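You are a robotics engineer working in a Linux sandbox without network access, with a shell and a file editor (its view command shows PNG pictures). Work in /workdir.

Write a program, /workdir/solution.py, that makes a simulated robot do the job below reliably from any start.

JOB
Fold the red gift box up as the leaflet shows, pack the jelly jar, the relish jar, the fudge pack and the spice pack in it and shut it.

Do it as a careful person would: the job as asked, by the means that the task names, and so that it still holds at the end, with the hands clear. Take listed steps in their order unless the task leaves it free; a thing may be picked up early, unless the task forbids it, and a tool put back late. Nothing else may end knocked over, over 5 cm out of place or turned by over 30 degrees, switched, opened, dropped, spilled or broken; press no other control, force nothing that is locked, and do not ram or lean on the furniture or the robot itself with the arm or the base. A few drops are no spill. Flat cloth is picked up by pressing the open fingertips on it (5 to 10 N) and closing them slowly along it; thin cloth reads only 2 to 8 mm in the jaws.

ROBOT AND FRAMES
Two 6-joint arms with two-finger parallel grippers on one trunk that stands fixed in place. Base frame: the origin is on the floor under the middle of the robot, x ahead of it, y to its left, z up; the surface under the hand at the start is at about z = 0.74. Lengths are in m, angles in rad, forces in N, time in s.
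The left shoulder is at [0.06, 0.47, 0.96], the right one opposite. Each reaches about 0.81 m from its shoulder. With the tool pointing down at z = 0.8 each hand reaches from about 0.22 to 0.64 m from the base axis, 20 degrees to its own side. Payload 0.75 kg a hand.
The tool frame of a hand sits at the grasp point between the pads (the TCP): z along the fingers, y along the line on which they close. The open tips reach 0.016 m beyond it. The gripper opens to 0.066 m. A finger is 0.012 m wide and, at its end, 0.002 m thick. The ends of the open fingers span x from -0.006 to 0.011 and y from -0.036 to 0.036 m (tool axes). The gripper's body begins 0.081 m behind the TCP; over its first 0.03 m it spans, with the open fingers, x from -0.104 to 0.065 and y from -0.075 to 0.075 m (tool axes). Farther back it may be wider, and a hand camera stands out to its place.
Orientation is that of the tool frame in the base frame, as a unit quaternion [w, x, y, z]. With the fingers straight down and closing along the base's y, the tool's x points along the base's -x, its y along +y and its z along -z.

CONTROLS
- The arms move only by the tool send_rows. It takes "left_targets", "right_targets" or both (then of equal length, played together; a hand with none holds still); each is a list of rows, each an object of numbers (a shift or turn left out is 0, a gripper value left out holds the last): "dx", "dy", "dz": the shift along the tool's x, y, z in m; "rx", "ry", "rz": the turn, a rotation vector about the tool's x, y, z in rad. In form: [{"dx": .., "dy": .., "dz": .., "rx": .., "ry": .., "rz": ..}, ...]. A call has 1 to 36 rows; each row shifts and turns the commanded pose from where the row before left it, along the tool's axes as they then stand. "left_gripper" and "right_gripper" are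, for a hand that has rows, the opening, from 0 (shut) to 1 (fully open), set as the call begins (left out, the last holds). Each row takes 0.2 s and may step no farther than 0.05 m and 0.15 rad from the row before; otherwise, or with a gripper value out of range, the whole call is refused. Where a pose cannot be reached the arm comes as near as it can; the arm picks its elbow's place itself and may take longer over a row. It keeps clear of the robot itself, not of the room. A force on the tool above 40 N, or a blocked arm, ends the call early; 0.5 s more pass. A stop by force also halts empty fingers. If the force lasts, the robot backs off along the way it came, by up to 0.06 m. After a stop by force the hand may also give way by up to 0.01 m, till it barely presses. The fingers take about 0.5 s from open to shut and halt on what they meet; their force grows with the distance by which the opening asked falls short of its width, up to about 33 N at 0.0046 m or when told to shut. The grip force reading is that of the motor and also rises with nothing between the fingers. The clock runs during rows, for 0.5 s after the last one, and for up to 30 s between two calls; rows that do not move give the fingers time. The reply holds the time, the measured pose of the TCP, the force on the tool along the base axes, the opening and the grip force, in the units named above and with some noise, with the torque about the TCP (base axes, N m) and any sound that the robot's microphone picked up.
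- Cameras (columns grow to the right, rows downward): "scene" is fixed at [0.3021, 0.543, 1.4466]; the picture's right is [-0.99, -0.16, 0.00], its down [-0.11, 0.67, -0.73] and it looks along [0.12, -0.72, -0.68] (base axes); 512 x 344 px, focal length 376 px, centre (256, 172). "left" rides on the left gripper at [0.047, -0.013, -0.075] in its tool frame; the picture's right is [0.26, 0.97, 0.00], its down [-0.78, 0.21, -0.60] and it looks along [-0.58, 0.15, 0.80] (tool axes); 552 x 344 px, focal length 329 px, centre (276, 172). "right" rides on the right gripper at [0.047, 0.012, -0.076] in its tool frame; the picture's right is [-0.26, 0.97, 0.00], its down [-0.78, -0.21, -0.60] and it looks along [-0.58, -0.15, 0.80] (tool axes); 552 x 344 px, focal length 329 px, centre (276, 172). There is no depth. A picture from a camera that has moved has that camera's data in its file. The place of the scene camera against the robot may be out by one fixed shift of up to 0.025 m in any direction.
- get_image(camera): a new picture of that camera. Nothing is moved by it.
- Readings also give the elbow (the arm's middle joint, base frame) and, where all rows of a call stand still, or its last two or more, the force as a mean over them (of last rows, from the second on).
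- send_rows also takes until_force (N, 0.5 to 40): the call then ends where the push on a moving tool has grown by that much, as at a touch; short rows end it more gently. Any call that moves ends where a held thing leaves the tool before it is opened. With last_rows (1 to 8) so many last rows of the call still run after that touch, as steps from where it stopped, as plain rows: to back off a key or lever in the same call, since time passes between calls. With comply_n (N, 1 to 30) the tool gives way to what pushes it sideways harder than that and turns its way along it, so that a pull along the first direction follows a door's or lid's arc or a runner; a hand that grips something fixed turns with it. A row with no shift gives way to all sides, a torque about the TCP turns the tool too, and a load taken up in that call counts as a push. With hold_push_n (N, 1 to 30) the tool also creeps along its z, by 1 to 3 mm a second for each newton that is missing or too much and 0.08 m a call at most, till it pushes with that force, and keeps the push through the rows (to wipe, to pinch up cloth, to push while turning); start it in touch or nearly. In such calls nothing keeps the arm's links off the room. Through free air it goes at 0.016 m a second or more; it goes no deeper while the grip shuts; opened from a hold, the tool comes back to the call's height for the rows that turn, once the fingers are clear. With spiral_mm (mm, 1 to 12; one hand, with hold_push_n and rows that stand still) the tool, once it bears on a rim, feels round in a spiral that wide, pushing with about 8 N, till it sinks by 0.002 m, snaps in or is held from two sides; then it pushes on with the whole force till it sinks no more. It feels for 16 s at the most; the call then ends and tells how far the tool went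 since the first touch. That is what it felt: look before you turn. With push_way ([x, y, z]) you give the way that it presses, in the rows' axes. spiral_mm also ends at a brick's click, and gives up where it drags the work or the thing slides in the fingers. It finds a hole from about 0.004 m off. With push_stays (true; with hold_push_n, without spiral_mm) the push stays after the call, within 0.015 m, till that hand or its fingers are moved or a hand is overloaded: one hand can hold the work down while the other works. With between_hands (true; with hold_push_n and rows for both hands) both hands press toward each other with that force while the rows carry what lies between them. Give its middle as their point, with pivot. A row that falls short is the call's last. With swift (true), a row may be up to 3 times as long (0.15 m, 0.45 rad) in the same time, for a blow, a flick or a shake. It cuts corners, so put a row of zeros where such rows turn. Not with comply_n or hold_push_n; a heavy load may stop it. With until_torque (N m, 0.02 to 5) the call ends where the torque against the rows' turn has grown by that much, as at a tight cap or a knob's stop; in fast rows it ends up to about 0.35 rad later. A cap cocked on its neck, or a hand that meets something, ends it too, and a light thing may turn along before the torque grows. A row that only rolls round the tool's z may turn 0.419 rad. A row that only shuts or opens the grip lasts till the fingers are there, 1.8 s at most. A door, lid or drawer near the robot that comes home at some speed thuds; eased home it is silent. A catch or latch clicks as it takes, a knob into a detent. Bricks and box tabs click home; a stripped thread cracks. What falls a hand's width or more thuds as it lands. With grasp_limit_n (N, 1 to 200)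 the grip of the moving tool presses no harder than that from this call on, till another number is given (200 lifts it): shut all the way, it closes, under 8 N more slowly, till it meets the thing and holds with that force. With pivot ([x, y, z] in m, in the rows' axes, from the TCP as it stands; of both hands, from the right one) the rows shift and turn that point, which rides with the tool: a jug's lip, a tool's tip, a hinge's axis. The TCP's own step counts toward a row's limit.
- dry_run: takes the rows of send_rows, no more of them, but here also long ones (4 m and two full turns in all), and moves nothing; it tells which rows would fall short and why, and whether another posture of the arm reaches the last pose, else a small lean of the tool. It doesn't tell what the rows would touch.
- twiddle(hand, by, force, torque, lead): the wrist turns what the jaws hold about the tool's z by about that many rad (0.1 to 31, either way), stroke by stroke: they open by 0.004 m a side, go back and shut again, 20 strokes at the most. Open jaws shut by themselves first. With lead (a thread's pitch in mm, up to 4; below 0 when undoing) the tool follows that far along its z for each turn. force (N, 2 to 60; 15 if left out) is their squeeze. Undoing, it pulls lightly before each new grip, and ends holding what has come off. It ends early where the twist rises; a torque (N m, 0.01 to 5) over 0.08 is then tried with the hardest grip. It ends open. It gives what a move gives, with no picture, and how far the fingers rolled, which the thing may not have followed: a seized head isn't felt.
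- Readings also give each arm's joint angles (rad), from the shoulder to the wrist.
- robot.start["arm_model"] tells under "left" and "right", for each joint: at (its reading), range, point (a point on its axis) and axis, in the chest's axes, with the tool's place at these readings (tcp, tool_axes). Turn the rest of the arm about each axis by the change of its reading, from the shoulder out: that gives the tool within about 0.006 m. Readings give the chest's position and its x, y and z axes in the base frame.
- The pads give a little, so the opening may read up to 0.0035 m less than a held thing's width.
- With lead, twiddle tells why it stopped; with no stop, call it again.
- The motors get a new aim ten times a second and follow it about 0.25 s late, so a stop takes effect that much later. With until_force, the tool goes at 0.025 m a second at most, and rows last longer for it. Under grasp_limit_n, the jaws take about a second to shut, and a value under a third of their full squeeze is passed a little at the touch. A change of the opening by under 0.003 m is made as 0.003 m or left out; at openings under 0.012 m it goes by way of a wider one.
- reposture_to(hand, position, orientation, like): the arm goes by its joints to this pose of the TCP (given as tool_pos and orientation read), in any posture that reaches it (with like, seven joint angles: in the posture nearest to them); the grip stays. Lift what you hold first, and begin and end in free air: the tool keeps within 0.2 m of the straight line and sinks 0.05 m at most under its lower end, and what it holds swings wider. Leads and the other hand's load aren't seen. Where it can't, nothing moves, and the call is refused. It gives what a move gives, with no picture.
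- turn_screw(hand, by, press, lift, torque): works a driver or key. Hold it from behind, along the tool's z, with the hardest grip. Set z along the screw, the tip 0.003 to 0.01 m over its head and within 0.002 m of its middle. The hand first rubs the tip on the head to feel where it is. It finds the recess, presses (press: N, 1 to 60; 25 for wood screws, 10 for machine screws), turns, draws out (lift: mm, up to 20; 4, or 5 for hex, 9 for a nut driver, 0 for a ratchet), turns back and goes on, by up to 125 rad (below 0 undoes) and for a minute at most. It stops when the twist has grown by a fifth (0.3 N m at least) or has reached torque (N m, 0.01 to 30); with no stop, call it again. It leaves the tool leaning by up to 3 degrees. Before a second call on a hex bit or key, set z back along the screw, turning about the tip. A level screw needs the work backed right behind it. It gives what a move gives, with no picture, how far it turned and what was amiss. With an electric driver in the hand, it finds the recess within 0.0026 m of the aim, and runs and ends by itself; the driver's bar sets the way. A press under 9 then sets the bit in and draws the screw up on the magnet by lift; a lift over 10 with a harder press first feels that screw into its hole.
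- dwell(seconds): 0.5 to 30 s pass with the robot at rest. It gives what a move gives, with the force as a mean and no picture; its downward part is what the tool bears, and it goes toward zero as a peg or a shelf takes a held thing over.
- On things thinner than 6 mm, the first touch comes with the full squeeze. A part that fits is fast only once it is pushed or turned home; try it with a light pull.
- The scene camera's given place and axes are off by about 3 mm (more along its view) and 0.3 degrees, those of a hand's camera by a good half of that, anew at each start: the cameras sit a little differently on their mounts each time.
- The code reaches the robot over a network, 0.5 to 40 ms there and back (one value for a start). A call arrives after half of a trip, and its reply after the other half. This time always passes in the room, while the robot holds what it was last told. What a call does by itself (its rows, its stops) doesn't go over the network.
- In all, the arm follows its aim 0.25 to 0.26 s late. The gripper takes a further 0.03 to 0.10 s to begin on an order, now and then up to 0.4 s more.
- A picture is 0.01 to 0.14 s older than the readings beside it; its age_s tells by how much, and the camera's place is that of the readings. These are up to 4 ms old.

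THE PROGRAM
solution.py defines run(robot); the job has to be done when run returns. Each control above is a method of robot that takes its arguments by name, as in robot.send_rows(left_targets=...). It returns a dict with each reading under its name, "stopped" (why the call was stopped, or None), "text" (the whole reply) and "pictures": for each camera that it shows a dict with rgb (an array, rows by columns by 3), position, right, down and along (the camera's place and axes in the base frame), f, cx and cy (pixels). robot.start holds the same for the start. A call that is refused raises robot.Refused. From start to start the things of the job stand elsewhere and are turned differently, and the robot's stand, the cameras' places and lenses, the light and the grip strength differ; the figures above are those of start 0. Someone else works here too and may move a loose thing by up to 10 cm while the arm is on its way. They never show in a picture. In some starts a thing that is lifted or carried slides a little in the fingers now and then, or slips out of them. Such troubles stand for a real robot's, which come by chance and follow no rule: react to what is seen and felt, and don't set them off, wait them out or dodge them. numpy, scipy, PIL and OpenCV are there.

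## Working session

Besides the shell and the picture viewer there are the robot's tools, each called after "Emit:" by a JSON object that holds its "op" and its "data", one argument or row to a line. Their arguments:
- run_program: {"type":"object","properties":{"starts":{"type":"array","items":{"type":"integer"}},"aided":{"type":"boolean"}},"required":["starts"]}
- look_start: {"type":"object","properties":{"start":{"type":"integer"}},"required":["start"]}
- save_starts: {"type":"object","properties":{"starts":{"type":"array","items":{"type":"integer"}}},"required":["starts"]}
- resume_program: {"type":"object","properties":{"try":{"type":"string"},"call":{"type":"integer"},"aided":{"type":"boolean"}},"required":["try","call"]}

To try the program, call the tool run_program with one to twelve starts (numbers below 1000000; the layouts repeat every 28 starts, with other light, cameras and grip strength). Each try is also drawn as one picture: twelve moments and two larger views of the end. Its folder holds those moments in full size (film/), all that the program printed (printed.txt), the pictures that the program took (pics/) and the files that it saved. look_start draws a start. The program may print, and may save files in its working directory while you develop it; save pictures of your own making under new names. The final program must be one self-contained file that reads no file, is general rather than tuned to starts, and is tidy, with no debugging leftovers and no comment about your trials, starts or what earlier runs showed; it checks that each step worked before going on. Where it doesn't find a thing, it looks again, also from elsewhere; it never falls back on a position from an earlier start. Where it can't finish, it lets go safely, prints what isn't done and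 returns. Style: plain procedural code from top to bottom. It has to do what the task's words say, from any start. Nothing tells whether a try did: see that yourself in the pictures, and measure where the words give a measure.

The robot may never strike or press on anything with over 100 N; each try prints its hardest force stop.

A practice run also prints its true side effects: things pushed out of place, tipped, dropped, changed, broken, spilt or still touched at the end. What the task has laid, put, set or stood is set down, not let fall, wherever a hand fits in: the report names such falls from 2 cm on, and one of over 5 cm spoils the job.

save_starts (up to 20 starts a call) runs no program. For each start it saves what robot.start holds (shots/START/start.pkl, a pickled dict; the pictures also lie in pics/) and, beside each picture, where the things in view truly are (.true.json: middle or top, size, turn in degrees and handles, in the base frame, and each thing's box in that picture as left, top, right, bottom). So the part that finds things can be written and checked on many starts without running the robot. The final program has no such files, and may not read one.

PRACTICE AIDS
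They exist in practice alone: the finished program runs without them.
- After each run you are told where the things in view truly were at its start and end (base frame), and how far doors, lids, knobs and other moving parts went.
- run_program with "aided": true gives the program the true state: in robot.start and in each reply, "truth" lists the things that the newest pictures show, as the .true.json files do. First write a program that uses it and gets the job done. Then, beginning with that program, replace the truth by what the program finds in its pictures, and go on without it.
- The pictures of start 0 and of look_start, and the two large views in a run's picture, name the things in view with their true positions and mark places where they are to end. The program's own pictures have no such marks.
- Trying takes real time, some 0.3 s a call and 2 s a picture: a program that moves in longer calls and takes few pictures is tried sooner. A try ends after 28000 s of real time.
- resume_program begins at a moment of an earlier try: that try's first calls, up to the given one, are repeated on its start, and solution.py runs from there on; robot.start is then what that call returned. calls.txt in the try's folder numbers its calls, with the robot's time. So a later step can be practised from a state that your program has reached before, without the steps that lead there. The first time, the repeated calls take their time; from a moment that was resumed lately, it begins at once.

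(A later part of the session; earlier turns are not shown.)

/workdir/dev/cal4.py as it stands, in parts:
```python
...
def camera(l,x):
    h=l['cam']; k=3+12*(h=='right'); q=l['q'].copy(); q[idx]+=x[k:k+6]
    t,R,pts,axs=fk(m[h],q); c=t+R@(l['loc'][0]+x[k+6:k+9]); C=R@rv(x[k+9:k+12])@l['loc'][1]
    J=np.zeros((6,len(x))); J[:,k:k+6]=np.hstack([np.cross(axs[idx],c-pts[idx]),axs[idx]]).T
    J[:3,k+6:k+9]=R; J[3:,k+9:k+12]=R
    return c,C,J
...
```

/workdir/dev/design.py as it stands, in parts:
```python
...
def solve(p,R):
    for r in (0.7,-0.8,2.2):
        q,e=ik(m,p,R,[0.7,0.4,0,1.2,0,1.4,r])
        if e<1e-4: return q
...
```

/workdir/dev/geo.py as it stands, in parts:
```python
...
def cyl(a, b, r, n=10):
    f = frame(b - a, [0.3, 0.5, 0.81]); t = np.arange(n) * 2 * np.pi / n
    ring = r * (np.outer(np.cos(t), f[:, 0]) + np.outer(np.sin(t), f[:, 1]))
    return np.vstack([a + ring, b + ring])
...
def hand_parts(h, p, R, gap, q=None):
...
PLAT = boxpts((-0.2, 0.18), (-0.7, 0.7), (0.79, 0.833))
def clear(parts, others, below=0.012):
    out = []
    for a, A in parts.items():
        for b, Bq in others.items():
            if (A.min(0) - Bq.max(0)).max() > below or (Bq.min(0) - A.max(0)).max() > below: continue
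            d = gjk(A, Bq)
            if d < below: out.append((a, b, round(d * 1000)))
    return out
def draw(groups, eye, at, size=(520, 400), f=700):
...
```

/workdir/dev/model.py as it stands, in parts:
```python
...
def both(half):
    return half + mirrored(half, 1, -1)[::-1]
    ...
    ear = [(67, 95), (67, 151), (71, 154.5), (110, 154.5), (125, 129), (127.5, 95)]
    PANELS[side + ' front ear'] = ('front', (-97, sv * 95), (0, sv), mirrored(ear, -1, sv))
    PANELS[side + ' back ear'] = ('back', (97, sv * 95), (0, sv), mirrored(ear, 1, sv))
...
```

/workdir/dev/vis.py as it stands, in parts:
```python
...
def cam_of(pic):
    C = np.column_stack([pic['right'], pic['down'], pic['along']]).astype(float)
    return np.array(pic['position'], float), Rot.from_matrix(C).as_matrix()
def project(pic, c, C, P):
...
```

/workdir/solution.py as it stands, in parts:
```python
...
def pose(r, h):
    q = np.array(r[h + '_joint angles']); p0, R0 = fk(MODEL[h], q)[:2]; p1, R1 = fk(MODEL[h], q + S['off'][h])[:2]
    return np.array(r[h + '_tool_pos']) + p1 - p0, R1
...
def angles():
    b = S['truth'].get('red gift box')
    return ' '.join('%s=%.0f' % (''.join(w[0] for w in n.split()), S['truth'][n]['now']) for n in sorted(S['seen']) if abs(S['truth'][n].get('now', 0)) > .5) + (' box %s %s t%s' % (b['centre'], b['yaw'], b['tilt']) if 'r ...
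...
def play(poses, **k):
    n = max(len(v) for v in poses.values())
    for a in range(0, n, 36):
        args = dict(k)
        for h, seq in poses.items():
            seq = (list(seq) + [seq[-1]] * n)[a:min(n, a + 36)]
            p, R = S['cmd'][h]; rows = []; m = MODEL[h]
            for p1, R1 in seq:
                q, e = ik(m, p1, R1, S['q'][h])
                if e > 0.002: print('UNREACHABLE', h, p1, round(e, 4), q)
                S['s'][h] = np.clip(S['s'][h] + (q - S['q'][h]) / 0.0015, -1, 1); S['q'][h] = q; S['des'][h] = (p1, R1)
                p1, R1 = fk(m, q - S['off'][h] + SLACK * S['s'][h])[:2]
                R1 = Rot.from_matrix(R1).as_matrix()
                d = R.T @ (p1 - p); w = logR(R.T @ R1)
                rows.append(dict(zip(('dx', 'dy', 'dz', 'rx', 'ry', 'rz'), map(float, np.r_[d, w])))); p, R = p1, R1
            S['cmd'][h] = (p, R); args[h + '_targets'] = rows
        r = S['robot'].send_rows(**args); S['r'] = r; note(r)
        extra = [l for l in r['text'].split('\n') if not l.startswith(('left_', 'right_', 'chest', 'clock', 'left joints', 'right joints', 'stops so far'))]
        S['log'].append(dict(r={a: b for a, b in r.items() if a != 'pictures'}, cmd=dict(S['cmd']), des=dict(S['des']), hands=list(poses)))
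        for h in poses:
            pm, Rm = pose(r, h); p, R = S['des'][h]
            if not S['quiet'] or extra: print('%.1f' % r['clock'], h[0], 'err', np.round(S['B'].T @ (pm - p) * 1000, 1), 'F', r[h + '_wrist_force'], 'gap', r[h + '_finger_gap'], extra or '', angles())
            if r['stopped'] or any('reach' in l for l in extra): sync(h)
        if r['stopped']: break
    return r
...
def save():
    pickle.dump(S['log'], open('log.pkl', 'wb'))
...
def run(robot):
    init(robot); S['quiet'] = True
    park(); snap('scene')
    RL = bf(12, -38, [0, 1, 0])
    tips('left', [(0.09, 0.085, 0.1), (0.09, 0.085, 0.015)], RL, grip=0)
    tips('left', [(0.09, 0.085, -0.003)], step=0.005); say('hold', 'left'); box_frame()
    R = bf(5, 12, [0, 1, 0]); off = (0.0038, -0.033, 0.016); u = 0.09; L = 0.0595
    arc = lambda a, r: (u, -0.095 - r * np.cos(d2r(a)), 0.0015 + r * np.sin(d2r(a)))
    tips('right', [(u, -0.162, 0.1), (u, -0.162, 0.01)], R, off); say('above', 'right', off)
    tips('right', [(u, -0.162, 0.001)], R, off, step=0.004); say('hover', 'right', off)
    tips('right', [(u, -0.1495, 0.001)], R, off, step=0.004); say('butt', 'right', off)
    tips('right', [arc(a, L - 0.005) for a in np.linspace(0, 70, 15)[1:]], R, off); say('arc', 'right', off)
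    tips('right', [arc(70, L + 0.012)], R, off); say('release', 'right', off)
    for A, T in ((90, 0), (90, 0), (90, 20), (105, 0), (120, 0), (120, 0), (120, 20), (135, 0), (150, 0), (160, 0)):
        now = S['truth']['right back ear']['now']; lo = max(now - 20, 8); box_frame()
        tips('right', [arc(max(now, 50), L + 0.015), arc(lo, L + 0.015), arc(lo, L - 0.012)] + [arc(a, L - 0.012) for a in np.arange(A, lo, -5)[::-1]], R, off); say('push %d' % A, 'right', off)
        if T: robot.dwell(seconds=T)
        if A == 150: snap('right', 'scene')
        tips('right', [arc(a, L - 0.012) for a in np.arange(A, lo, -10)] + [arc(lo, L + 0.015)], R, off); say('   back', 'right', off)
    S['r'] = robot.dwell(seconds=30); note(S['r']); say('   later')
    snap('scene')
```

```bash
mkdir -p /workdir/src; cd /workdir; cat > src/a_arm.py <<'EOF'
"""Folds the roll-end gift box, packs two jars and two packs in it and shuts it.

Box frame: the origin is under the middle of the floor, u points to the lid, v to the left, z up.
Moves for one hand are written with w, the distance toward that hand's own side, so they serve both.
"""
import cv2
import numpy as np
from scipy.spatial.transform import Rotation

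HANDS = ('left', 'right')
SIDE = {'left': 1, 'right': -1}
OTHER = {'left': 'right', 'right': 'left'}
TABLE = 0.74
JOINTS = [0, 1, 3, 4, 5, 6]
FRICTION_LAG = np.array([2.8, 10.4, 0, 6.3, 2.8, 3.5, 3.3]) / 1000
FULL_GAP = 0.066
TIP = np.array([0.0038, 0, 0.016])

arm = {'left': {}, 'right': {}}
box = {'origin': None, 'axes': None, 'angles': {}}


class Stuck(Exception):
    """A step could not be done."""


# ---------------------------------------------------------------- geometry

def turn(vector):
    return cv2.Rodrigues(np.asarray(vector, float))[0]


def turn_between(R0, R1):
    return Rotation.from_matrix(R0.T @ R1).as_rotvec()


def unit(vector):
    return np.asarray(vector, float) / np.linalg.norm(vector)


def axes_from(z, y):
    z = unit(z)
    y = unit(y - z * np.dot(y, z))
    return np.column_stack([np.cross(y, z), y, z])


def yawed(degrees):
    return turn([0, 0, np.radians(degrees)])


def sin(degrees):
    return np.sin(np.radians(degrees))


def cos(degrees):
    return np.cos(np.radians(degrees))


def lean(hand, ahead, inward, yaw=0):
    """Tool axes: pointing down and so many degrees ahead and inward, the hand's back yawed inward."""
    side = SIDE[hand]
    return axes_from([sin(ahead) / cos(ahead), -side * sin(inward) / cos(inward), -1], yawed(-side * yaw)[:, 1])


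def at_tip(point, R, finger=0.0):
    """Tool pose that puts the fingertip lying `finger` along the tool's y at a point."""
    return np.asarray(point, float) - R @ (TIP + [0, finger, 0]), R


def in_box(hand, point, R, finger=0.0):
    """Like at_tip, for (u, w, z) and axes in the box frame; finger > 0 is the one on the hand's own side."""
    side = SIDE[hand]
    return at_tip(box['origin'] + box['axes'] @ (np.array(point) * [1, side, 1]), box['axes'] @ R, side * finger)


# ---------------------------------------------------------------- arms

def forward(hand, q):
    """Tool position and axes, and a point and the direction of each joint's axis."""
    model = arm[hand]['model']
    R, shift, points, axes = np.eye(3), arm[hand]['chest'], [], []
    for j in JOINTS:
        axis, point = unit(model['axis'][j]), np.array(model['point'][j])
        points.append(R @ point + shift)
        axes.append(R @ axis)
        step = turn(axis * (q[j] - model['at'][j]))
        R, shift = R @ step, shift + R @ (point - step @ point)
    return R @ model['tcp'] + shift, R @ arm[hand]['tool_axes'], np.array(points), np.array(axes)


def inverse(hand, pose, q):
    """Joint angles near q for a tool pose, and the distance by which they miss it."""
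    q = np.array(q, float)
    low, high = np.array(arm[hand]['model']['range']).T
    for _ in range(60):
        p, R, points, axes = forward(hand, q)
        miss = np.r_[pose[0] - p, 0.2 * R @ turn_between(R, pose[1])]
        if np.linalg.norm(miss) < 2e-5:
            break
        J = np.hstack([np.cross(axes, p - points), 0.2 * axes]).T
        step = J.T @ np.linalg.solve(J @ J.T + 1e-5 * np.eye(6), miss)
        q[JOINTS] += step * min(1, 0.3 / np.abs(step).max())
        q = np.clip(q, low + 0.03 * (high > low), high - 0.03 * (high > low))
    return q, np.linalg.norm(miss)


def posture(hand, pose):
    """Joint angles for a pose with the elbow up and the wrist bent down; None if there are none."""
    for roll in (0.0, 1.8, -1.8):
        q, miss = inverse(hand, pose, [0.7, 0.4, 0, 1.3, 0, 1.2, roll])
        if miss < 0.001 and q[5] > 0 and abs(q[4]) < 2.3:
            return q
    return None


def read_pose(hand):
    reading = arm[hand]['reading']
    return np.array(reading['tool_pos']), Rotation.from_quat(np.roll(reading['orientation'], -1)).as_matrix()


def true_pose(hand):
    """The read pose, corrected by the joint offsets found with the hand's camera."""
    q = np.array(arm[hand]['reading']['joint angles'])
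    p, R = forward(hand, q + arm[hand]['offsets'])[:2]
    return read_pose(hand)[0] + p - forward(hand, q)[0], R


def tip_in_box(hand, finger=0.0):
    p, R = true_pose(hand)
    side = SIDE[hand]
    return box['axes'].T @ (p + R @ (TIP + [0, side * finger, 0]) - box['origin']) * [1, side, 1]


def gap(hand):
    return arm[hand]['reading']['finger_gap']


def take_readings(reply):
    for hand in HANDS:
        for name in ('tool_pos', 'orientation', 'joint angles', 'finger_gap', 'wrist_force'):
            if f'{hand}_{name}' in reply:
                arm[hand]['reading'][name] = reply[f'{hand}_{name}']


def restart_from_reading(hand):
    state = arm[hand]
    state.update(command=read_pose(hand), goal=true_pose(hand), way=np.zeros(7))
    state['q'] = np.array(state['reading']['joint angles']) + state['offsets']


def set_up(robot):
    for hand in HANDS:
        model = robot.start['arm_model'][hand]
        arm[hand].update(model=model, chest=np.array(robot.start['chest position']), reading={}, offsets=np.zeros(7),
                         tool_axes=Rotation.from_matrix(np.array(model['tool_axes']).T).as_matrix(), mount=np.zeros(6))
    take_readings(robot.start)
    for hand in HANDS:
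        restart_from_reading(hand)


def line(start, end, step=0.035):
    rotation = turn_between(start[1], end[1])
    count = int(np.ceil(max(np.linalg.norm(end[0] - start[0]) / step, np.linalg.norm(rotation) / 0.12, 1)))
    return [(start[0] + (end[0] - start[0]) * s, start[1] @ turn(rotation * s)) for s in np.arange(1, count + 1) / count]


def through(hand, poses, step=0.035, start=None):
    """Rows of poses along straight lines through the given ones."""
    rows = [start or arm[hand]['goal']]
    for pose in poses:
        rows += line(rows[-1], pose, step)
    return rows[1:]


def swing(hand, pose, start=None):
    """Rows of poses along a straight line, the wrist turning the way that its joints allow."""
    start = start or arm[hand]['goal']
    q0, q1 = inverse(hand, start, arm[hand]['q'])[0], posture(hand, pose)
    if q1 is None:
        raise Stuck(f'the {hand} hand cannot reach {np.round(pose[0], 2)}')
    shares = np.linspace(0, 1, 61)
    fine = [(start[0] + (pose[0] - start[0]) * s, forward(hand, q0 + (q1 - q0) * s)[1]) for s in shares]
    cost = np.cumsum([0] + [max(np.linalg.norm(b[0] - a[0]) / 0.04, np.linalg.norm(turn_between(a[1], b[1])) / 0.12, 1e-6)
                            for a, b in zip(fine, fine[1:])])
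    marks = np.interp(np.linspace(0, cost[-1], int(np.ceil(cost[-1])) + 1)[1:-1], cost, shares)
    return [(start[0] + (pose[0] - start[0]) * s, forward(hand, q0 + (q1 - q0) * s)[1]) for s in marks] + [pose]


def rows_for(hand, poses):
    """Rows for true poses: the joint offsets are taken out and the joints' friction is led."""
    state, rows = arm[hand], []
    for pose in poses:
        q = inverse(hand, pose, state['q'])[0]
        state['way'] = np.clip(state['way'] + (q - state['q']) / 0.0015, -1, 1)
        p0, R0 = state['command']
        p, R = forward(hand, q - state['offsets'] + FRICTION_LAG * state['way'])[:2]
        shift, rotation = R0.T @ (p - p0), turn_between(R0, R)
        share = min(1, 0.0495 / (np.linalg.norm(shift) + 1e-9), 0.149 / (np.linalg.norm(rotation) + 1e-9))
        rows.append(dict(zip(('dx', 'dy', 'dz', 'rx', 'ry', 'rz'), (share * np.r_[shift, rotation]).tolist())))
        state.update(q=q, goal=pose, command=(p0 + R0 @ shift * share, R0 @ turn(rotation * share)))
    return rows


def drive(robot, paths, gaps=None, **options):
    """Plays rows of poses for one hand or both, with the given finger gaps. True unless it was stopped."""
    count = max(len(poses) for poses in paths.values())
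    for first in range(0, count, 36):
        call = dict(options)
        for hand, poses in paths.items():
            call[hand + '_targets'] = rows_for(hand, (poses + poses[-1:] * count)[first:min(count, first + 36)])
            if gaps and hand in gaps and first == 0:
                call[hand + '_gripper'] = float(np.clip(gaps[hand] / FULL_GAP, 0, 1))
        reply = robot.send_rows(**call)
        take_readings(reply)
        if reply['stopped'] or 'reach' in reply['text']:
            for hand in paths:
                restart_from_reading(hand)
            if reply['stopped']:
                return False
    return True


def move(robot, hand, poses, opening=None, step=0.035, **options):
    return drive(robot, {hand: through(hand, poses, step)}, None if opening is None else {hand: opening}, **options)


def shifted(pose, shift):
    return pose[0] + shift, pose[1]


def raised(pose, height):
    return shifted(pose, [0, 0, height])


def wait(robot, seconds):
    take_readings(robot.dwell(seconds=seconds))

EOF
cat > src/b_see.py <<'EOF'

# ---------------------------------------------------------------- the box's shape

CARD = 0.003


def mirrored(points, along, across):
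    return [(along * u, across * v) for u, v in points]


def both_sides(half):
    return half + mirrored(half, 1, -1)[::-1]


def blank_panels():
    """name: (parent, a point of the hinge, the way the flat panel runs from it, outline), in mm on the flat blank."""
    panels = {
        'floor': (None, (0, 0), (1, 0), both_sides([(-64, 98.3), (64, 98.3)])),
        'front': ('floor', (-64, 0), (-1, 0), both_sides([(-120, 3), (-123, 8), (-129, 10), (-129, 95), (-64, 95)])),
        'back': ('floor', (64, 0), (1, 0), both_sides([(64, 95), (129, 95)])),
        'lid': ('back', (129, 0), (1, 0), both_sides([(129, 87), (253.6, 87)])),
        'tuck': ('lid', (253.6, 0), (1, 0), both_sides([(253.6, 82.5), (298, 82.5), (306, 80), (312, 74), (314.5, 65)])),
    }
    ear = [(67, 95), (67, 151), (71, 154.5), (110, 154.5), (125, 129), (127.5, 95)]
    wing = [(132, 87), (135, 100), (143, 113), (155, 125), (185, 142), (227.5, 142), (246.5, 87)]
    for hand, side in SIDE.items():
        for name, parent, hinge, along, points in (
                (' front ear', 'front', 95, -1, ear),
                (' back ear', 'back', 95, 1, ear),
                (' outer', 'floor', 98.3, 1, [(-65, 98.3), (-65, 163.2), (65, 163.2), (65, 98.3)]),
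                (' top', hand + ' outer', 163.2, 1, [(-61, 163.2), (-61, 170), (61, 170), (61, 163.2)]),
                (' inner', hand + ' top', 170, 1, [(-61, 170), (-58.5, 233.5), (58.5, 233.5), (61, 170)]),
                (' wing', 'lid', 87, 1, wing)):
            panels[hand + name] = (parent, (0, side * hinge), (0, side), mirrored(points, along, side))
    return panels


def edge_samples(outline):
    """Points every 4 mm round both faces of a panel, each followed by the edge's direction."""
    samples = []
    for a, b in zip(outline, np.roll(outline, -1, 0)):
        count = max(1, int(np.linalg.norm(b - a) / 0.004))
        samples += [[*(a + (b - a) * (k + 0.5) / count), z, *unit(b - a), 0] for k in range(count) for z in (0, CARD)]
    return np.array(samples)


PANELS = blank_panels()
OUTLINES = {name: np.array(panel[3]) / 1000 for name, panel in PANELS.items()}
EDGES = {name: edge_samples(outline) for name, outline in OUTLINES.items()}


def placements(origin, axes, angles):
    """For each panel: the turn and shift that take it from the flat blank to its place, and its hinge's point and axis."""
    placed = {'floor': (axes, origin, None, None)}
    for name, (parent, hinge, way, _) in PANELS.items():
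        if parent:
            R, shift = placed[parent][:2]
            point, axis = np.array([hinge[0] / 1000, hinge[1] / 1000, CARD / 2]), np.array([way[1], -way[0], 0.0])
            fold = turn(axis * np.radians(angles.get(name, 0.0)))
            placed[name] = (R @ fold, shift + R @ (point - fold @ point), R @ point + shift, R @ axis)
    return placed


def face(name, placed, z=CARD / 2):
    return np.c_[OUTLINES[name], np.full(len(OUTLINES[name]), z)] @ placed[name][0].T + placed[name][1]


# ---------------------------------------------------------------- pictures

FINGER = np.array([[-1, 0, 16], [8.6, 0, 16], [-1, 1, 16], [8.6, 1, 16], [-17, 18, -24], [18, 18, -24], [-27, 6, -50], [23, 6, -44],
                   [-27, 26, -50], [23, 25, -44], [-30, 7, -60], [28, 7, -56], [-30, 27, -60], [28, 27, -56]]) / 1000


def project(view, points):
    local = (points - view['place']) @ view['axes']
    return local[..., :2] / np.maximum(local[..., 2:], 1e-3) * view['f'] + view['centre']


def sample(image, pixels):
    flat = pixels.astype(np.float32).reshape(len(pixels), -1, 2)
    return cv2.remap(image, flat[..., 0], flat[..., 1], cv2.INTER_LINEAR).reshape(pixels.shape[:-1] + image.shape[2:])


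def disc(size):
    return cv2.getStructuringElement(cv2.MORPH_ELLIPSE, (size, size))


def take_view(robot, camera):
    """A picture with its camera's place, how red each pixel is, and where the robot hides the view."""
    picture = robot.get_image(camera=camera)['pictures'][camera]
    rgb = cv2.GaussianBlur(picture['rgb'].astype(np.float32), (0, 0), 0.8)
    axes = Rotation.from_matrix(np.column_stack([picture['right'], picture['down'], picture['along']])).as_matrix()
    view = dict(camera=camera, rgb=rgb, place=np.array(picture['position']), axes=axes, f=picture['f'],
                centre=np.array([picture['cx'], picture['cy']]) - 0.5,
                red=(rgb[..., 0] - 2 * rgb[..., 1] + rgb[..., 2]) / (rgb.sum(2) + 30))
    hidden = cv2.dilate(cv2.morphologyEx(np.uint8(rgb[..., 0] < 45), cv2.MORPH_OPEN, disc(7)), disc(7))
    if camera in HANDS:
        p, R = read_pose(camera)
        fingers = np.zeros_like(hidden)
        for side in (1, -1):
            pixels = project(view, ((FINGER + [0, gap(camera) / 2, 0]) * [1, side, 1]) @ R.T + p)
            cv2.fillConvexPoly(fingers, cv2.convexHull(np.int32(pixels)), 1)
        hidden |= cv2.dilate(fingers, disc(25))
        q = np.array(arm[camera]['reading']['joint angles'])
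        p, R = forward(camera, q)[:2]
        view.update(q=q, on_tool=(R.T @ (view['place'] - p), R.T @ axes))
        place_camera(view)
    view['hidden'] = hidden.astype(np.float32)
    return view


def place_camera(view):
    """Sets a hand camera's true place; gives how it shifts and turns with the joint offsets and the mount."""
    state = arm[view['camera']]
    p, R, points, axes = forward(view['camera'], view['q'] + state['offsets'])
    view['place'] = p + R @ (view['on_tool'][0] + state['mount'][:3])
    view['axes'] = R @ turn(state['mount'][3:]) @ view['on_tool'][1]
    return np.hstack([np.hstack([np.cross(axes, view['place'] - points), axes]).T, np.kron(np.eye(2), R)])


def paint(mask, view, polygon, value=1):
    local, kept = (polygon - view['place']) @ view['axes'], []
    for a, b in zip(local, np.roll(local, -1, 0)):
        if a[2] > 0.01:
            kept.append(a)
        if (a[2] > 0.01) != (b[2] > 0.01):
            kept.append(a + (b - a) * (0.01 - a[2]) / (b[2] - a[2]))
    if len(kept) > 2:
        kept = np.array(kept)
        cv2.fillPoly(mask, [np.int32(np.round(8 * (kept[:, :2] / kept[:, 2:] * view['f'] + view['centre'])))], value, shift=3)


def rim(view, placed):
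    """The points of the box's edges that bound it in a view: place, pixel, outward normal and panel."""
    mask = np.zeros(view['red'].shape, np.uint8)
    for name in PANELS:
        for z in (0, CARD):
            paint(mask, view, face(name, placed, z))
    mask = cv2.morphologyEx(mask, cv2.MORPH_CLOSE, np.ones((3, 3))).astype(np.float32)
    points = np.vstack([EDGES[name][:, :3] @ placed[name][0].T + placed[name][1] for name in PANELS])
    ways = np.vstack([EDGES[name][:, 3:] @ placed[name][0].T for name in PANELS])
    panels = np.repeat(list(PANELS), [len(EDGES[name]) for name in PANELS])
    pixels = project(view, points)
    along = project(view, points + 1e-3 * ways) - pixels
    normals = along[:, ::-1] * [1, -1] / (np.linalg.norm(along, axis=1, keepdims=True) + 1e-9)
    step = sample(mask, pixels + 1.5 * normals) - sample(mask, pixels - 1.5 * normals)
    normals[step > 0] *= -1
    keep = (np.abs(step) > 0.6) & (sample(mask, pixels + 4 * normals) < 0.3) & ((points - view['place']) @ view['axes'][:, 2] > 0.03)
    keep &= ((pixels > 3) & (pixels < np.array(mask.shape[::-1]) - 4)).all(1) & (sample(view['hidden'], pixels) < 0.1)
    return points[keep], pixels[keep], normals[keep], panels[keep]


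def seek_edges(view, pixels, normals, reach):
    """How far along each normal the red ends, and whether it does within reach."""
    steps = np.arange(-reach - 3, reach + 3.1)
    probes = pixels[:, None] + steps[None, :, None] * normals[:, None]
    red, unseen = sample(view['red'], probes), sample(1 - view['hidden'], probes) < 0.9
    fall = (red[:, :-4] + red[:, 1:-3] - red[:, 3:-1] - red[:, 4:]) / 2
    fall[unseen[:, :-4] | unseen[:, 4:]] = 0
    steps = steps[2:-2]
    best = np.argmax((fall * (1 - 0.5 * (steps / reach) ** 2))[:, 1:-1], 1) + 1
    before, peak, after = (fall[np.arange(len(pixels)), best + k] for k in (-1, 0, 1))
    fraction = np.clip(0.5 * (before - after) / np.minimum(before - 2 * peak + after, -1e-6), -1, 1)
    return steps[best] + fraction, (peak > 0.08) & (before > 0) & (after > 0)


def pixel_gradient(view, points, normals):
    """How each pixel moves along its normal as its point moves."""
    local = (points - view['place']) @ view['axes']
    gradient = np.c_[normals, -(normals * local[:, :2]).sum(1) / local[:, 2]] * view['f'] / local[:, 2:]
    return gradient @ view['axes'].T


def robust_step(J, errors, reach, state, spread):
    """Gauss-Newton step with outliers weighted down; the state is held to zero with the given spread."""
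    prior, step = np.diag(1 / np.square(spread)), np.zeros(len(state))
    for round_ in range(6):
        scale = max(reach / 6, 1) * (2 if round_ < 2 else 1)
        weights = 1 / (1 + ((errors - J @ step) / scale) ** 2) ** 2 / max(reach / 5, 1) ** 2 / 16
        step = np.linalg.solve(J.T @ (weights[:, None] * J) + prior, J.T @ (weights * errors) - prior @ state)
    return step


def rough_blank(views):
    """Place and yaw of the flat blank, from the red that the views show on the table."""
    cell = 0.005
    x, y = np.meshgrid(np.arange(-0.25, 0.85, cell), np.arange(-0.7, 0.7, cell), indexing='ij')
    table, votes = np.stack([x, y, np.full_like(x, TABLE)], -1), np.zeros(x.shape, np.float32)
    for view in views:
        red = view['red'] > 0.22
        wood = ~red & (view['rgb'][..., 0] > 1.3 * view['rgb'][..., 2])
        vote = (np.float32(red) - wood) * (1 - view['hidden'])
        votes += sample(vote, project(view, table)) * ((table - view['place']) @ view['axes'][:, 2] > 0.02)
    best = (-np.inf,)
    for yaw in range(-48, 49, 2):
        pattern = np.zeros((141, 141), np.float32)
        for outline in OUTLINES.values():
            cv2.fillPoly(pattern, [np.int32(np.round((outline @ yawed(yaw)[:2, :2].T / cell + 70)[:, ::-1]))], 1)
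        scores = cv2.matchTemplate(votes, pattern, cv2.TM_CCORR)
        i, j = np.unravel_index(scores.argmax(), scores.shape)
        if scores[i, j] > best[0]:
            best = (scores[i, j], table[i + 70, j + 70], yawed(yaw))
    return best[1:]


def fit_arms(views, reaches):
    """Fits the flat blank's place, both arms' joint offsets and the cameras' mounts to the views.
    Gives, for each view, the share of the blank's rim that lies where it should."""
    spread = np.array([0.05, 0.05, 0.2] + 2 * ([0.012, 0.008, 0.012, 0.04, 0.04, 0.04] + [0.0012] * 3 + [0.003] * 3))
    columns = {'left': slice(3, 15), 'right': slice(15, 27)}
    for reach in reaches:
        placed, rows, errors, shares = placements(box['origin'], box['axes'], {}), [], [], []
        for view in views:
            motion = place_camera(view)
            points, pixels, normals, _ = rim(view, placed)
            if len(points) < 10:
                continue
            error, found = seek_edges(view, pixels, normals, reach)
            gradient, J = pixel_gradient(view, points, normals), np.zeros((len(points), 27))
            J[:, :3] = np.c_[gradient[:, :2], np.cross(points - box['origin'], gradient)[:, 2]]
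            J[:, columns[view['camera']]] = -np.c_[gradient, np.cross(points - view['place'], gradient)] @ motion
            rows.append(J[found])
            errors.append(error[found])
            shares.append(np.mean(found & (np.abs(error) < 2)))
        if not rows:
            return [0]
        state = np.concatenate([np.zeros(3)] + [np.r_[arm[hand]['offsets'][JOINTS], arm[hand]['mount']] for hand in HANDS])
        step = robust_step(np.vstack(rows), np.concatenate(errors), reach, state, spread)
        box.update(origin=box['origin'] + [*step[:2], 0], axes=turn([0, 0, step[2]]) @ box['axes'])
        for hand in HANDS:
            arm[hand]['offsets'][JOINTS] += step[columns[hand]][:6]
            arm[hand]['mount'] += step[columns[hand]][6:]
    return shares


SURVEY = [(0.33, 0.19, 1.00, -20, 0, 10), (0.27, 0.26, 0.96, -25, 30, 10), (0.41, 0.20, 0.91, 10, 35, -10),
          (0.36, 0.12, 0.88, 30, 15, 10), (0.47, 0.13, 0.90, 15, 0, 135), (0.29, 0.22, 0.94, 25, -10, 130)]


def survey(robot):
    """Finds the blank and, with it as a target, where the hands truly are. Gives the views."""
    views = []
    for x, w, z, *angles in SURVEY:
        poses = {hand: (np.array([x, SIDE[hand] * w, z]), lean(hand, *angles)) for hand in HANDS}
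        drive(robot, {hand: swing(hand, poses[hand]) + [poses[hand]] for hand in HANDS}, dict.fromkeys(HANDS, FULL_GAP))
        views += [take_view(robot, hand) for hand in HANDS]
    box['origin'], box['axes'] = rough_blank(views[:4])
    fit_arms(views[:4], (40, 40, 25, 12))
    shares = fit_arms(views, (40, 25, 12, 8, 5, 4, 3))
    for hand in HANDS:
        arm[hand]['q'] = arm[hand]['q'] + arm[hand]['offsets']
        arm[hand]['goal'] = forward(hand, arm[hand]['q'])[:2]
    return views, shares

EOF
cat > src/z_dev.py <<'EOF'

# ================= development wrapper
import pickle, base64, time, copy
np.set_printoptions(precision=4, suppress=True, linewidth=200)
TRUTH, DEV = {}, dict(calls=0, clock=0, seen=[], log=[], verbose=False, marks={})
SHORT = {'red gift box': 'floor', 'front wall': 'front', 'back wall': 'back', 'tuck flap': 'tuck'}
def short(n):
    n = n.replace('red gift box ', ''); n = SHORT.get(n, n)
    return n.replace('outer wall', 'outer').replace('inner wall', 'inner').replace('wall top', 'top').replace('lid wing', 'wing')
def note(r):
    t = r.get('truth') or []
    if isinstance(t, dict): t = t['things']
    for x in t: TRUTH[short(x['name'])] = x
    DEV['seen'] = [short(x['name']) for x in t]
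    DEV['clock'] = r.get('clock', DEV['clock'])
class Spy:
    def __init__(self, robot):
        self.robot = robot; self.start = robot.start; self.Refused = robot.Refused; note(robot.start)
    def __getattr__(self, name):
        def call(**k):
            r = getattr(self.robot, name)(**k); DEV['calls'] += 1; note(r)
            if name == 'get_image':
                DEV['log'].append(dict(n=DEV['calls'], cam=k['camera'], pic=r['pictures'][k['camera']], arm=copy.deepcopy(arm), box=copy.deepcopy(box), truth=copy.deepcopy(TRUTH), seen=list(DEV['seen'])))
            else:
                extra = [l for l in r['text'].split('\n') if not l.startswith(('left_', 'right_', 'chest', 'clock', 'left joints', 'right joints', 'stops so far'))]
                if extra and name != 'dwell': print('   ! call', DEV['calls'], r['stopped'], extra)
            return r
        return call
def state():
    b = TRUTH.get('floor')
    s = ' '.join('%s=%.0f%s' % (''.join(w[0] for w in n.split()) if ' ' in n else n, TRUTH[n]['now'], '' if n in DEV['seen'] else '?') for n in PANELS if n in TRUTH and abs(TRUTH[n].get('now', 0)) > 1.5)
    return s + (' | %.0f %.0f %.0f y%.0f t%s%s' % (*np.array(b['centre']) * 1000, b['yaw'] + 90, b['tilt'], '' if 'floor' in DEV['seen'] else '?') if b else '')
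def say(label, hand=None, finger=0.0):
    print('%d %.0fs' % (DEV['calls'], DEV['clock']), label, *([np.round(tip_in_box(hand, finger) * 1000, 1), 'g%.1f' % (gap(hand) * 1000)] if hand else []), state())
def truth_box():
    b = TRUTH['floor']; yaw = (b['yaw'] + 180) % 180 - 90
    return np.array([*b['centre'][:2], TABLE]), yawed(yaw)
def cheat():
    o, B = truth_box(); d, turned = DEV['bias']
    box.update(origin=o + d, axes=turned @ B, angles={n: TRUTH[n].get('now', 0) for n in PANELS if n in TRUTH})
def mark(name):
    DEV['marks'][name] = dict(calls=DEV['calls'], arm=copy.deepcopy(arm), box=copy.deepcopy(box), truth=copy.deepcopy(TRUTH), bias=DEV.get('bias'), more=copy.deepcopy(globals().get('items')))
    say('== ' + name)
def restore(blob):
    m = pickle.loads(base64.b64decode(blob)); arm.update(m['arm']); box.update(m['box']); DEV.update(calls=m['calls'], bias=m['bias'])
    for k, v in m['truth'].items(): TRUTH.setdefault(k, v)
    if m['more']: items.update(m['more'])
def snap(robot, *cams):
    for c in cams: robot.get_image(camera=c)
def dev_survey(robot):
    set_up(robot); t = time.process_time()
    views, shares = survey(robot); o, B = truth_box()
    DEV['bias'] = box['origin'] - o, box['axes'] @ B.T
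    print('cal', np.round(shares, 2), 'bias', np.round(DEV['bias'][0] * 1000, 1), np.degrees(turn_between(B, box['axes'])[2]).round(2), 'cpu %.1f' % (time.process_time() - t))
    for h in HANDS: print('   ', np.round(arm[h]['offsets'][JOINTS] * 1000), np.round(arm[h]['mount'] * 1000, 1))
    return views
def run(robot):
    robot = Spy(robot)
    try:
        if RESUME: restore(RESUME)
        experiment(robot)
    except Stuck as e:
        print('STUCK', e)
    finally:
        pickle.dump(DEV['marks'], open('marks.pkl', 'wb'))
        for l in DEV['log']: l['pic'] = dict(l['pic'], rgb=cv2.imencode('.png', l['pic']['rgb'])[1])
        pickle.dump(DEV['log'], open('log.pkl', 'wb'))
EOF
cat > dev/mk.py <<'EOF'
import sys, glob, pickle, base64
# mk.py experiment.py [run mark]
src=''.join(open(f).read() for f in sorted(glob.glob('/workdir/src/*.py')))+'\n'+open('/workdir/dev/'+sys.argv[1]).read()
blob=None
if len(sys.argv)>2:
    d=sorted(glob.glob(f'/workdir/runs/{sys.argv[2]}*'))[0]; m=pickle.load(open(d+'/marks.pkl','rb'))[sys.argv[3]]
    blob=base64.b64encode(pickle.dumps(m)).decode(); print('resume',d,m['calls'])
open('/workdir/solution.py','w').write(src+'\nRESUME = %r\nFROM = %r\n'%(blob,sys.argv[3] if blob else None))
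EOF
cat > dev/mock.py <<'EOF'
"""Offline dry run of solution.py: checks reach, joint steps and clearances (hands, table, platform, box at box['angles'])."""
import sys, json, pickle, numpy as np
G={}; exec(open('/workdir/solution.py').read(),G); globals().update({k:v for k,v in G.items() if not k.startswith('__')})
frame=axes_from
exec(open('/workdir/dev/geo.py').read())
def parts(h,pose=None,g=None,q=None):
    out=hand_parts(h,*(pose or arm[h]['goal']),gap(h) if g is None else g)
    pts=forward(h,arm[h]['q'] if q is None else q)[2]; out['fore']=cyl(pts[2],pts[4],0.035); out['upper']=cyl(pts[1],pts[2],0.045); return out
def panels(angles=None):
    pl=placements(box['origin'],box['axes'],box['angles'] if angles is None else angles)
    return {n:np.vstack([face(n,pl,0),face(n,pl,CARD)]) for n in PANELS}
def show(scenes,eyes=((-.25,-.45,.45),(0.0,0,.75),(.05,.6,.25))):
    rows=[np.hstack([draw(s,box['origin']+e,box['origin']+[0.03,0,.06],size=(480,340),f=620) for e in eyes]) for s in scenes]
    Image.fromarray(np.vstack(rows)).save('/workdir/v/a.png')
def scene(angles=None): return [(panels(angles),(220,60,50)),(parts('left'),(90,130,200)),(parts('right'),(90,180,110)),({'p':PLAT},(150,150,150))]
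M=dict(time=0,last=None,scenes=[])
def warn(*a):
    key=str([x for x in a if isinstance(x,str)])
    if key!=M['last']: print('   ?',*a)
    M['last']=key
def fake_drive(robot,paths,gaps=None,**o):
    n=max(len(p) for p in paths.values()); M['time']+=0.2*n+0.5
    for h in gaps or {}: arm[h]['reading']['finger_gap']=gaps[h]
    worst={}
    for i in range(n):
        for h,ps in paths.items():
            pose=ps[min(i,len(ps)-1)]; q,miss=inverse(h,pose,arm[h]['q'])
            if miss>0.001: warn('unreachable',h,pose[0],round(miss,4),q)
            if np.abs(q-arm[h]['q']).max()>0.4: warn('jump',h,q,arm[h]['q'])
            if abs(q[5])<0.15: warn('singular',h,q)
            arm[h].update(q=q,goal=pose); arm[h]['reading'].update({'joint angles':q,'tool_pos':forward(h,q)[0]})
        P={h:parts(h) for h in HANDS}; found=[('hands',)+c for c in clear(P['left'],P['right'],0.015)]
        for h in paths:
            found+=[(h,)+c for c in clear(P[h],{'plat':PLAT},0.012)]
            found+=[(h,k,'table',round((v[:,2].min()-TABLE)*1000)) for k,v in P[h].items() if k[:2] not in('f+','f-') and v[:,2].min()<TABLE+0.008]
            found+=[(h,)+c for c in clear({k:v for k,v in P[h].items() if k[:2] not in('f+','f-')},panels(M['angles'](i/max(n-1,1)) if M.get('angles') else None),0.008)]
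        for f in found: worst[f[:3]]=min(worst.get(f[:3],(99,)),(f[3],i))
    M['angles']=None
    if worst: print('   ? %d rows'%n,'; '.join('%s %s/%s %d@%d'%(*k,*v) for k,v in worst.items()))
    return True
class Fake:
    def __init__(s): s.start=pickle.load(open('/workdir/shots/0/start.pkl','rb'))
    def dwell(s,seconds): M['time']+=seconds; return {}
    def get_image(s,camera): return {}
robot=Fake(); set_up(robot); G['drive']=drive=fake_drive; G['cheat']=lambda:None; G['say']=lambda l,*a:print('%.0fs'%M['time'],l); G['mark']=G['say']
box.update(origin=np.array([0.28,0,TABLE]),axes=np.eye(3))
EOF
cat > dev/e9.py <<'EOF'
def experiment(robot):
    dev_survey(robot)
EOF
python3 dev/mk.py e9.py; cat > /tmp/t.py <<'EOF'
exec(open('/workdir/dev/mock.py').read())
for x,w,z,*a in SURVEY:
    poses = {hand: (np.array([x, SIDE[hand] * w, z]), lean(hand, *a)) for hand in HANDS}
    drive(robot,{h:swing(h,poses[h]) for h in HANDS}); print(M['time'],arm['left']['q'],arm['right']['q'])
EOF
python3 /tmp/t.py
```

```text
1.3 [0.691  0.2882 0.     1.4268 0.222  1.6975 0.5241] [0.6913 0.2885 0.     1.4261 0.222  1.6978 0.5244]
2.8 [ 0.3905 -0.0512  0.      2.1163  0.6277  1.3379  0.0811] [ 0.391  -0.0513  0.      2.1163  0.6278  1.3377  0.0814]
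4.3 [0.4529 0.1802 0.     2.0035 0.7872 0.6853 0.0535] [0.4534 0.18   0.     2.0038 0.7872 0.6849 0.0538]
6.2 [ 0.9835  0.2502  0.      1.9958 -0.6436  0.4849  1.2825] [ 0.9839  0.2503  0.      1.9954 -0.6438  0.4852  1.2828]
10.5 [ 0.759   0.5526  0.      1.3274 -0.2044  1.0784 -1.5349] [ 0.7591  0.5529  0.      1.3266 -0.2045  1.0787 -1.5349]
12.2 [ 1.0904 -0.0204  0.      2.0863 -0.5271  1.0799 -0.9712] [ 1.0904 -0.0202  0.      2.0857 -0.5271  1.0802 -0.9713]
```

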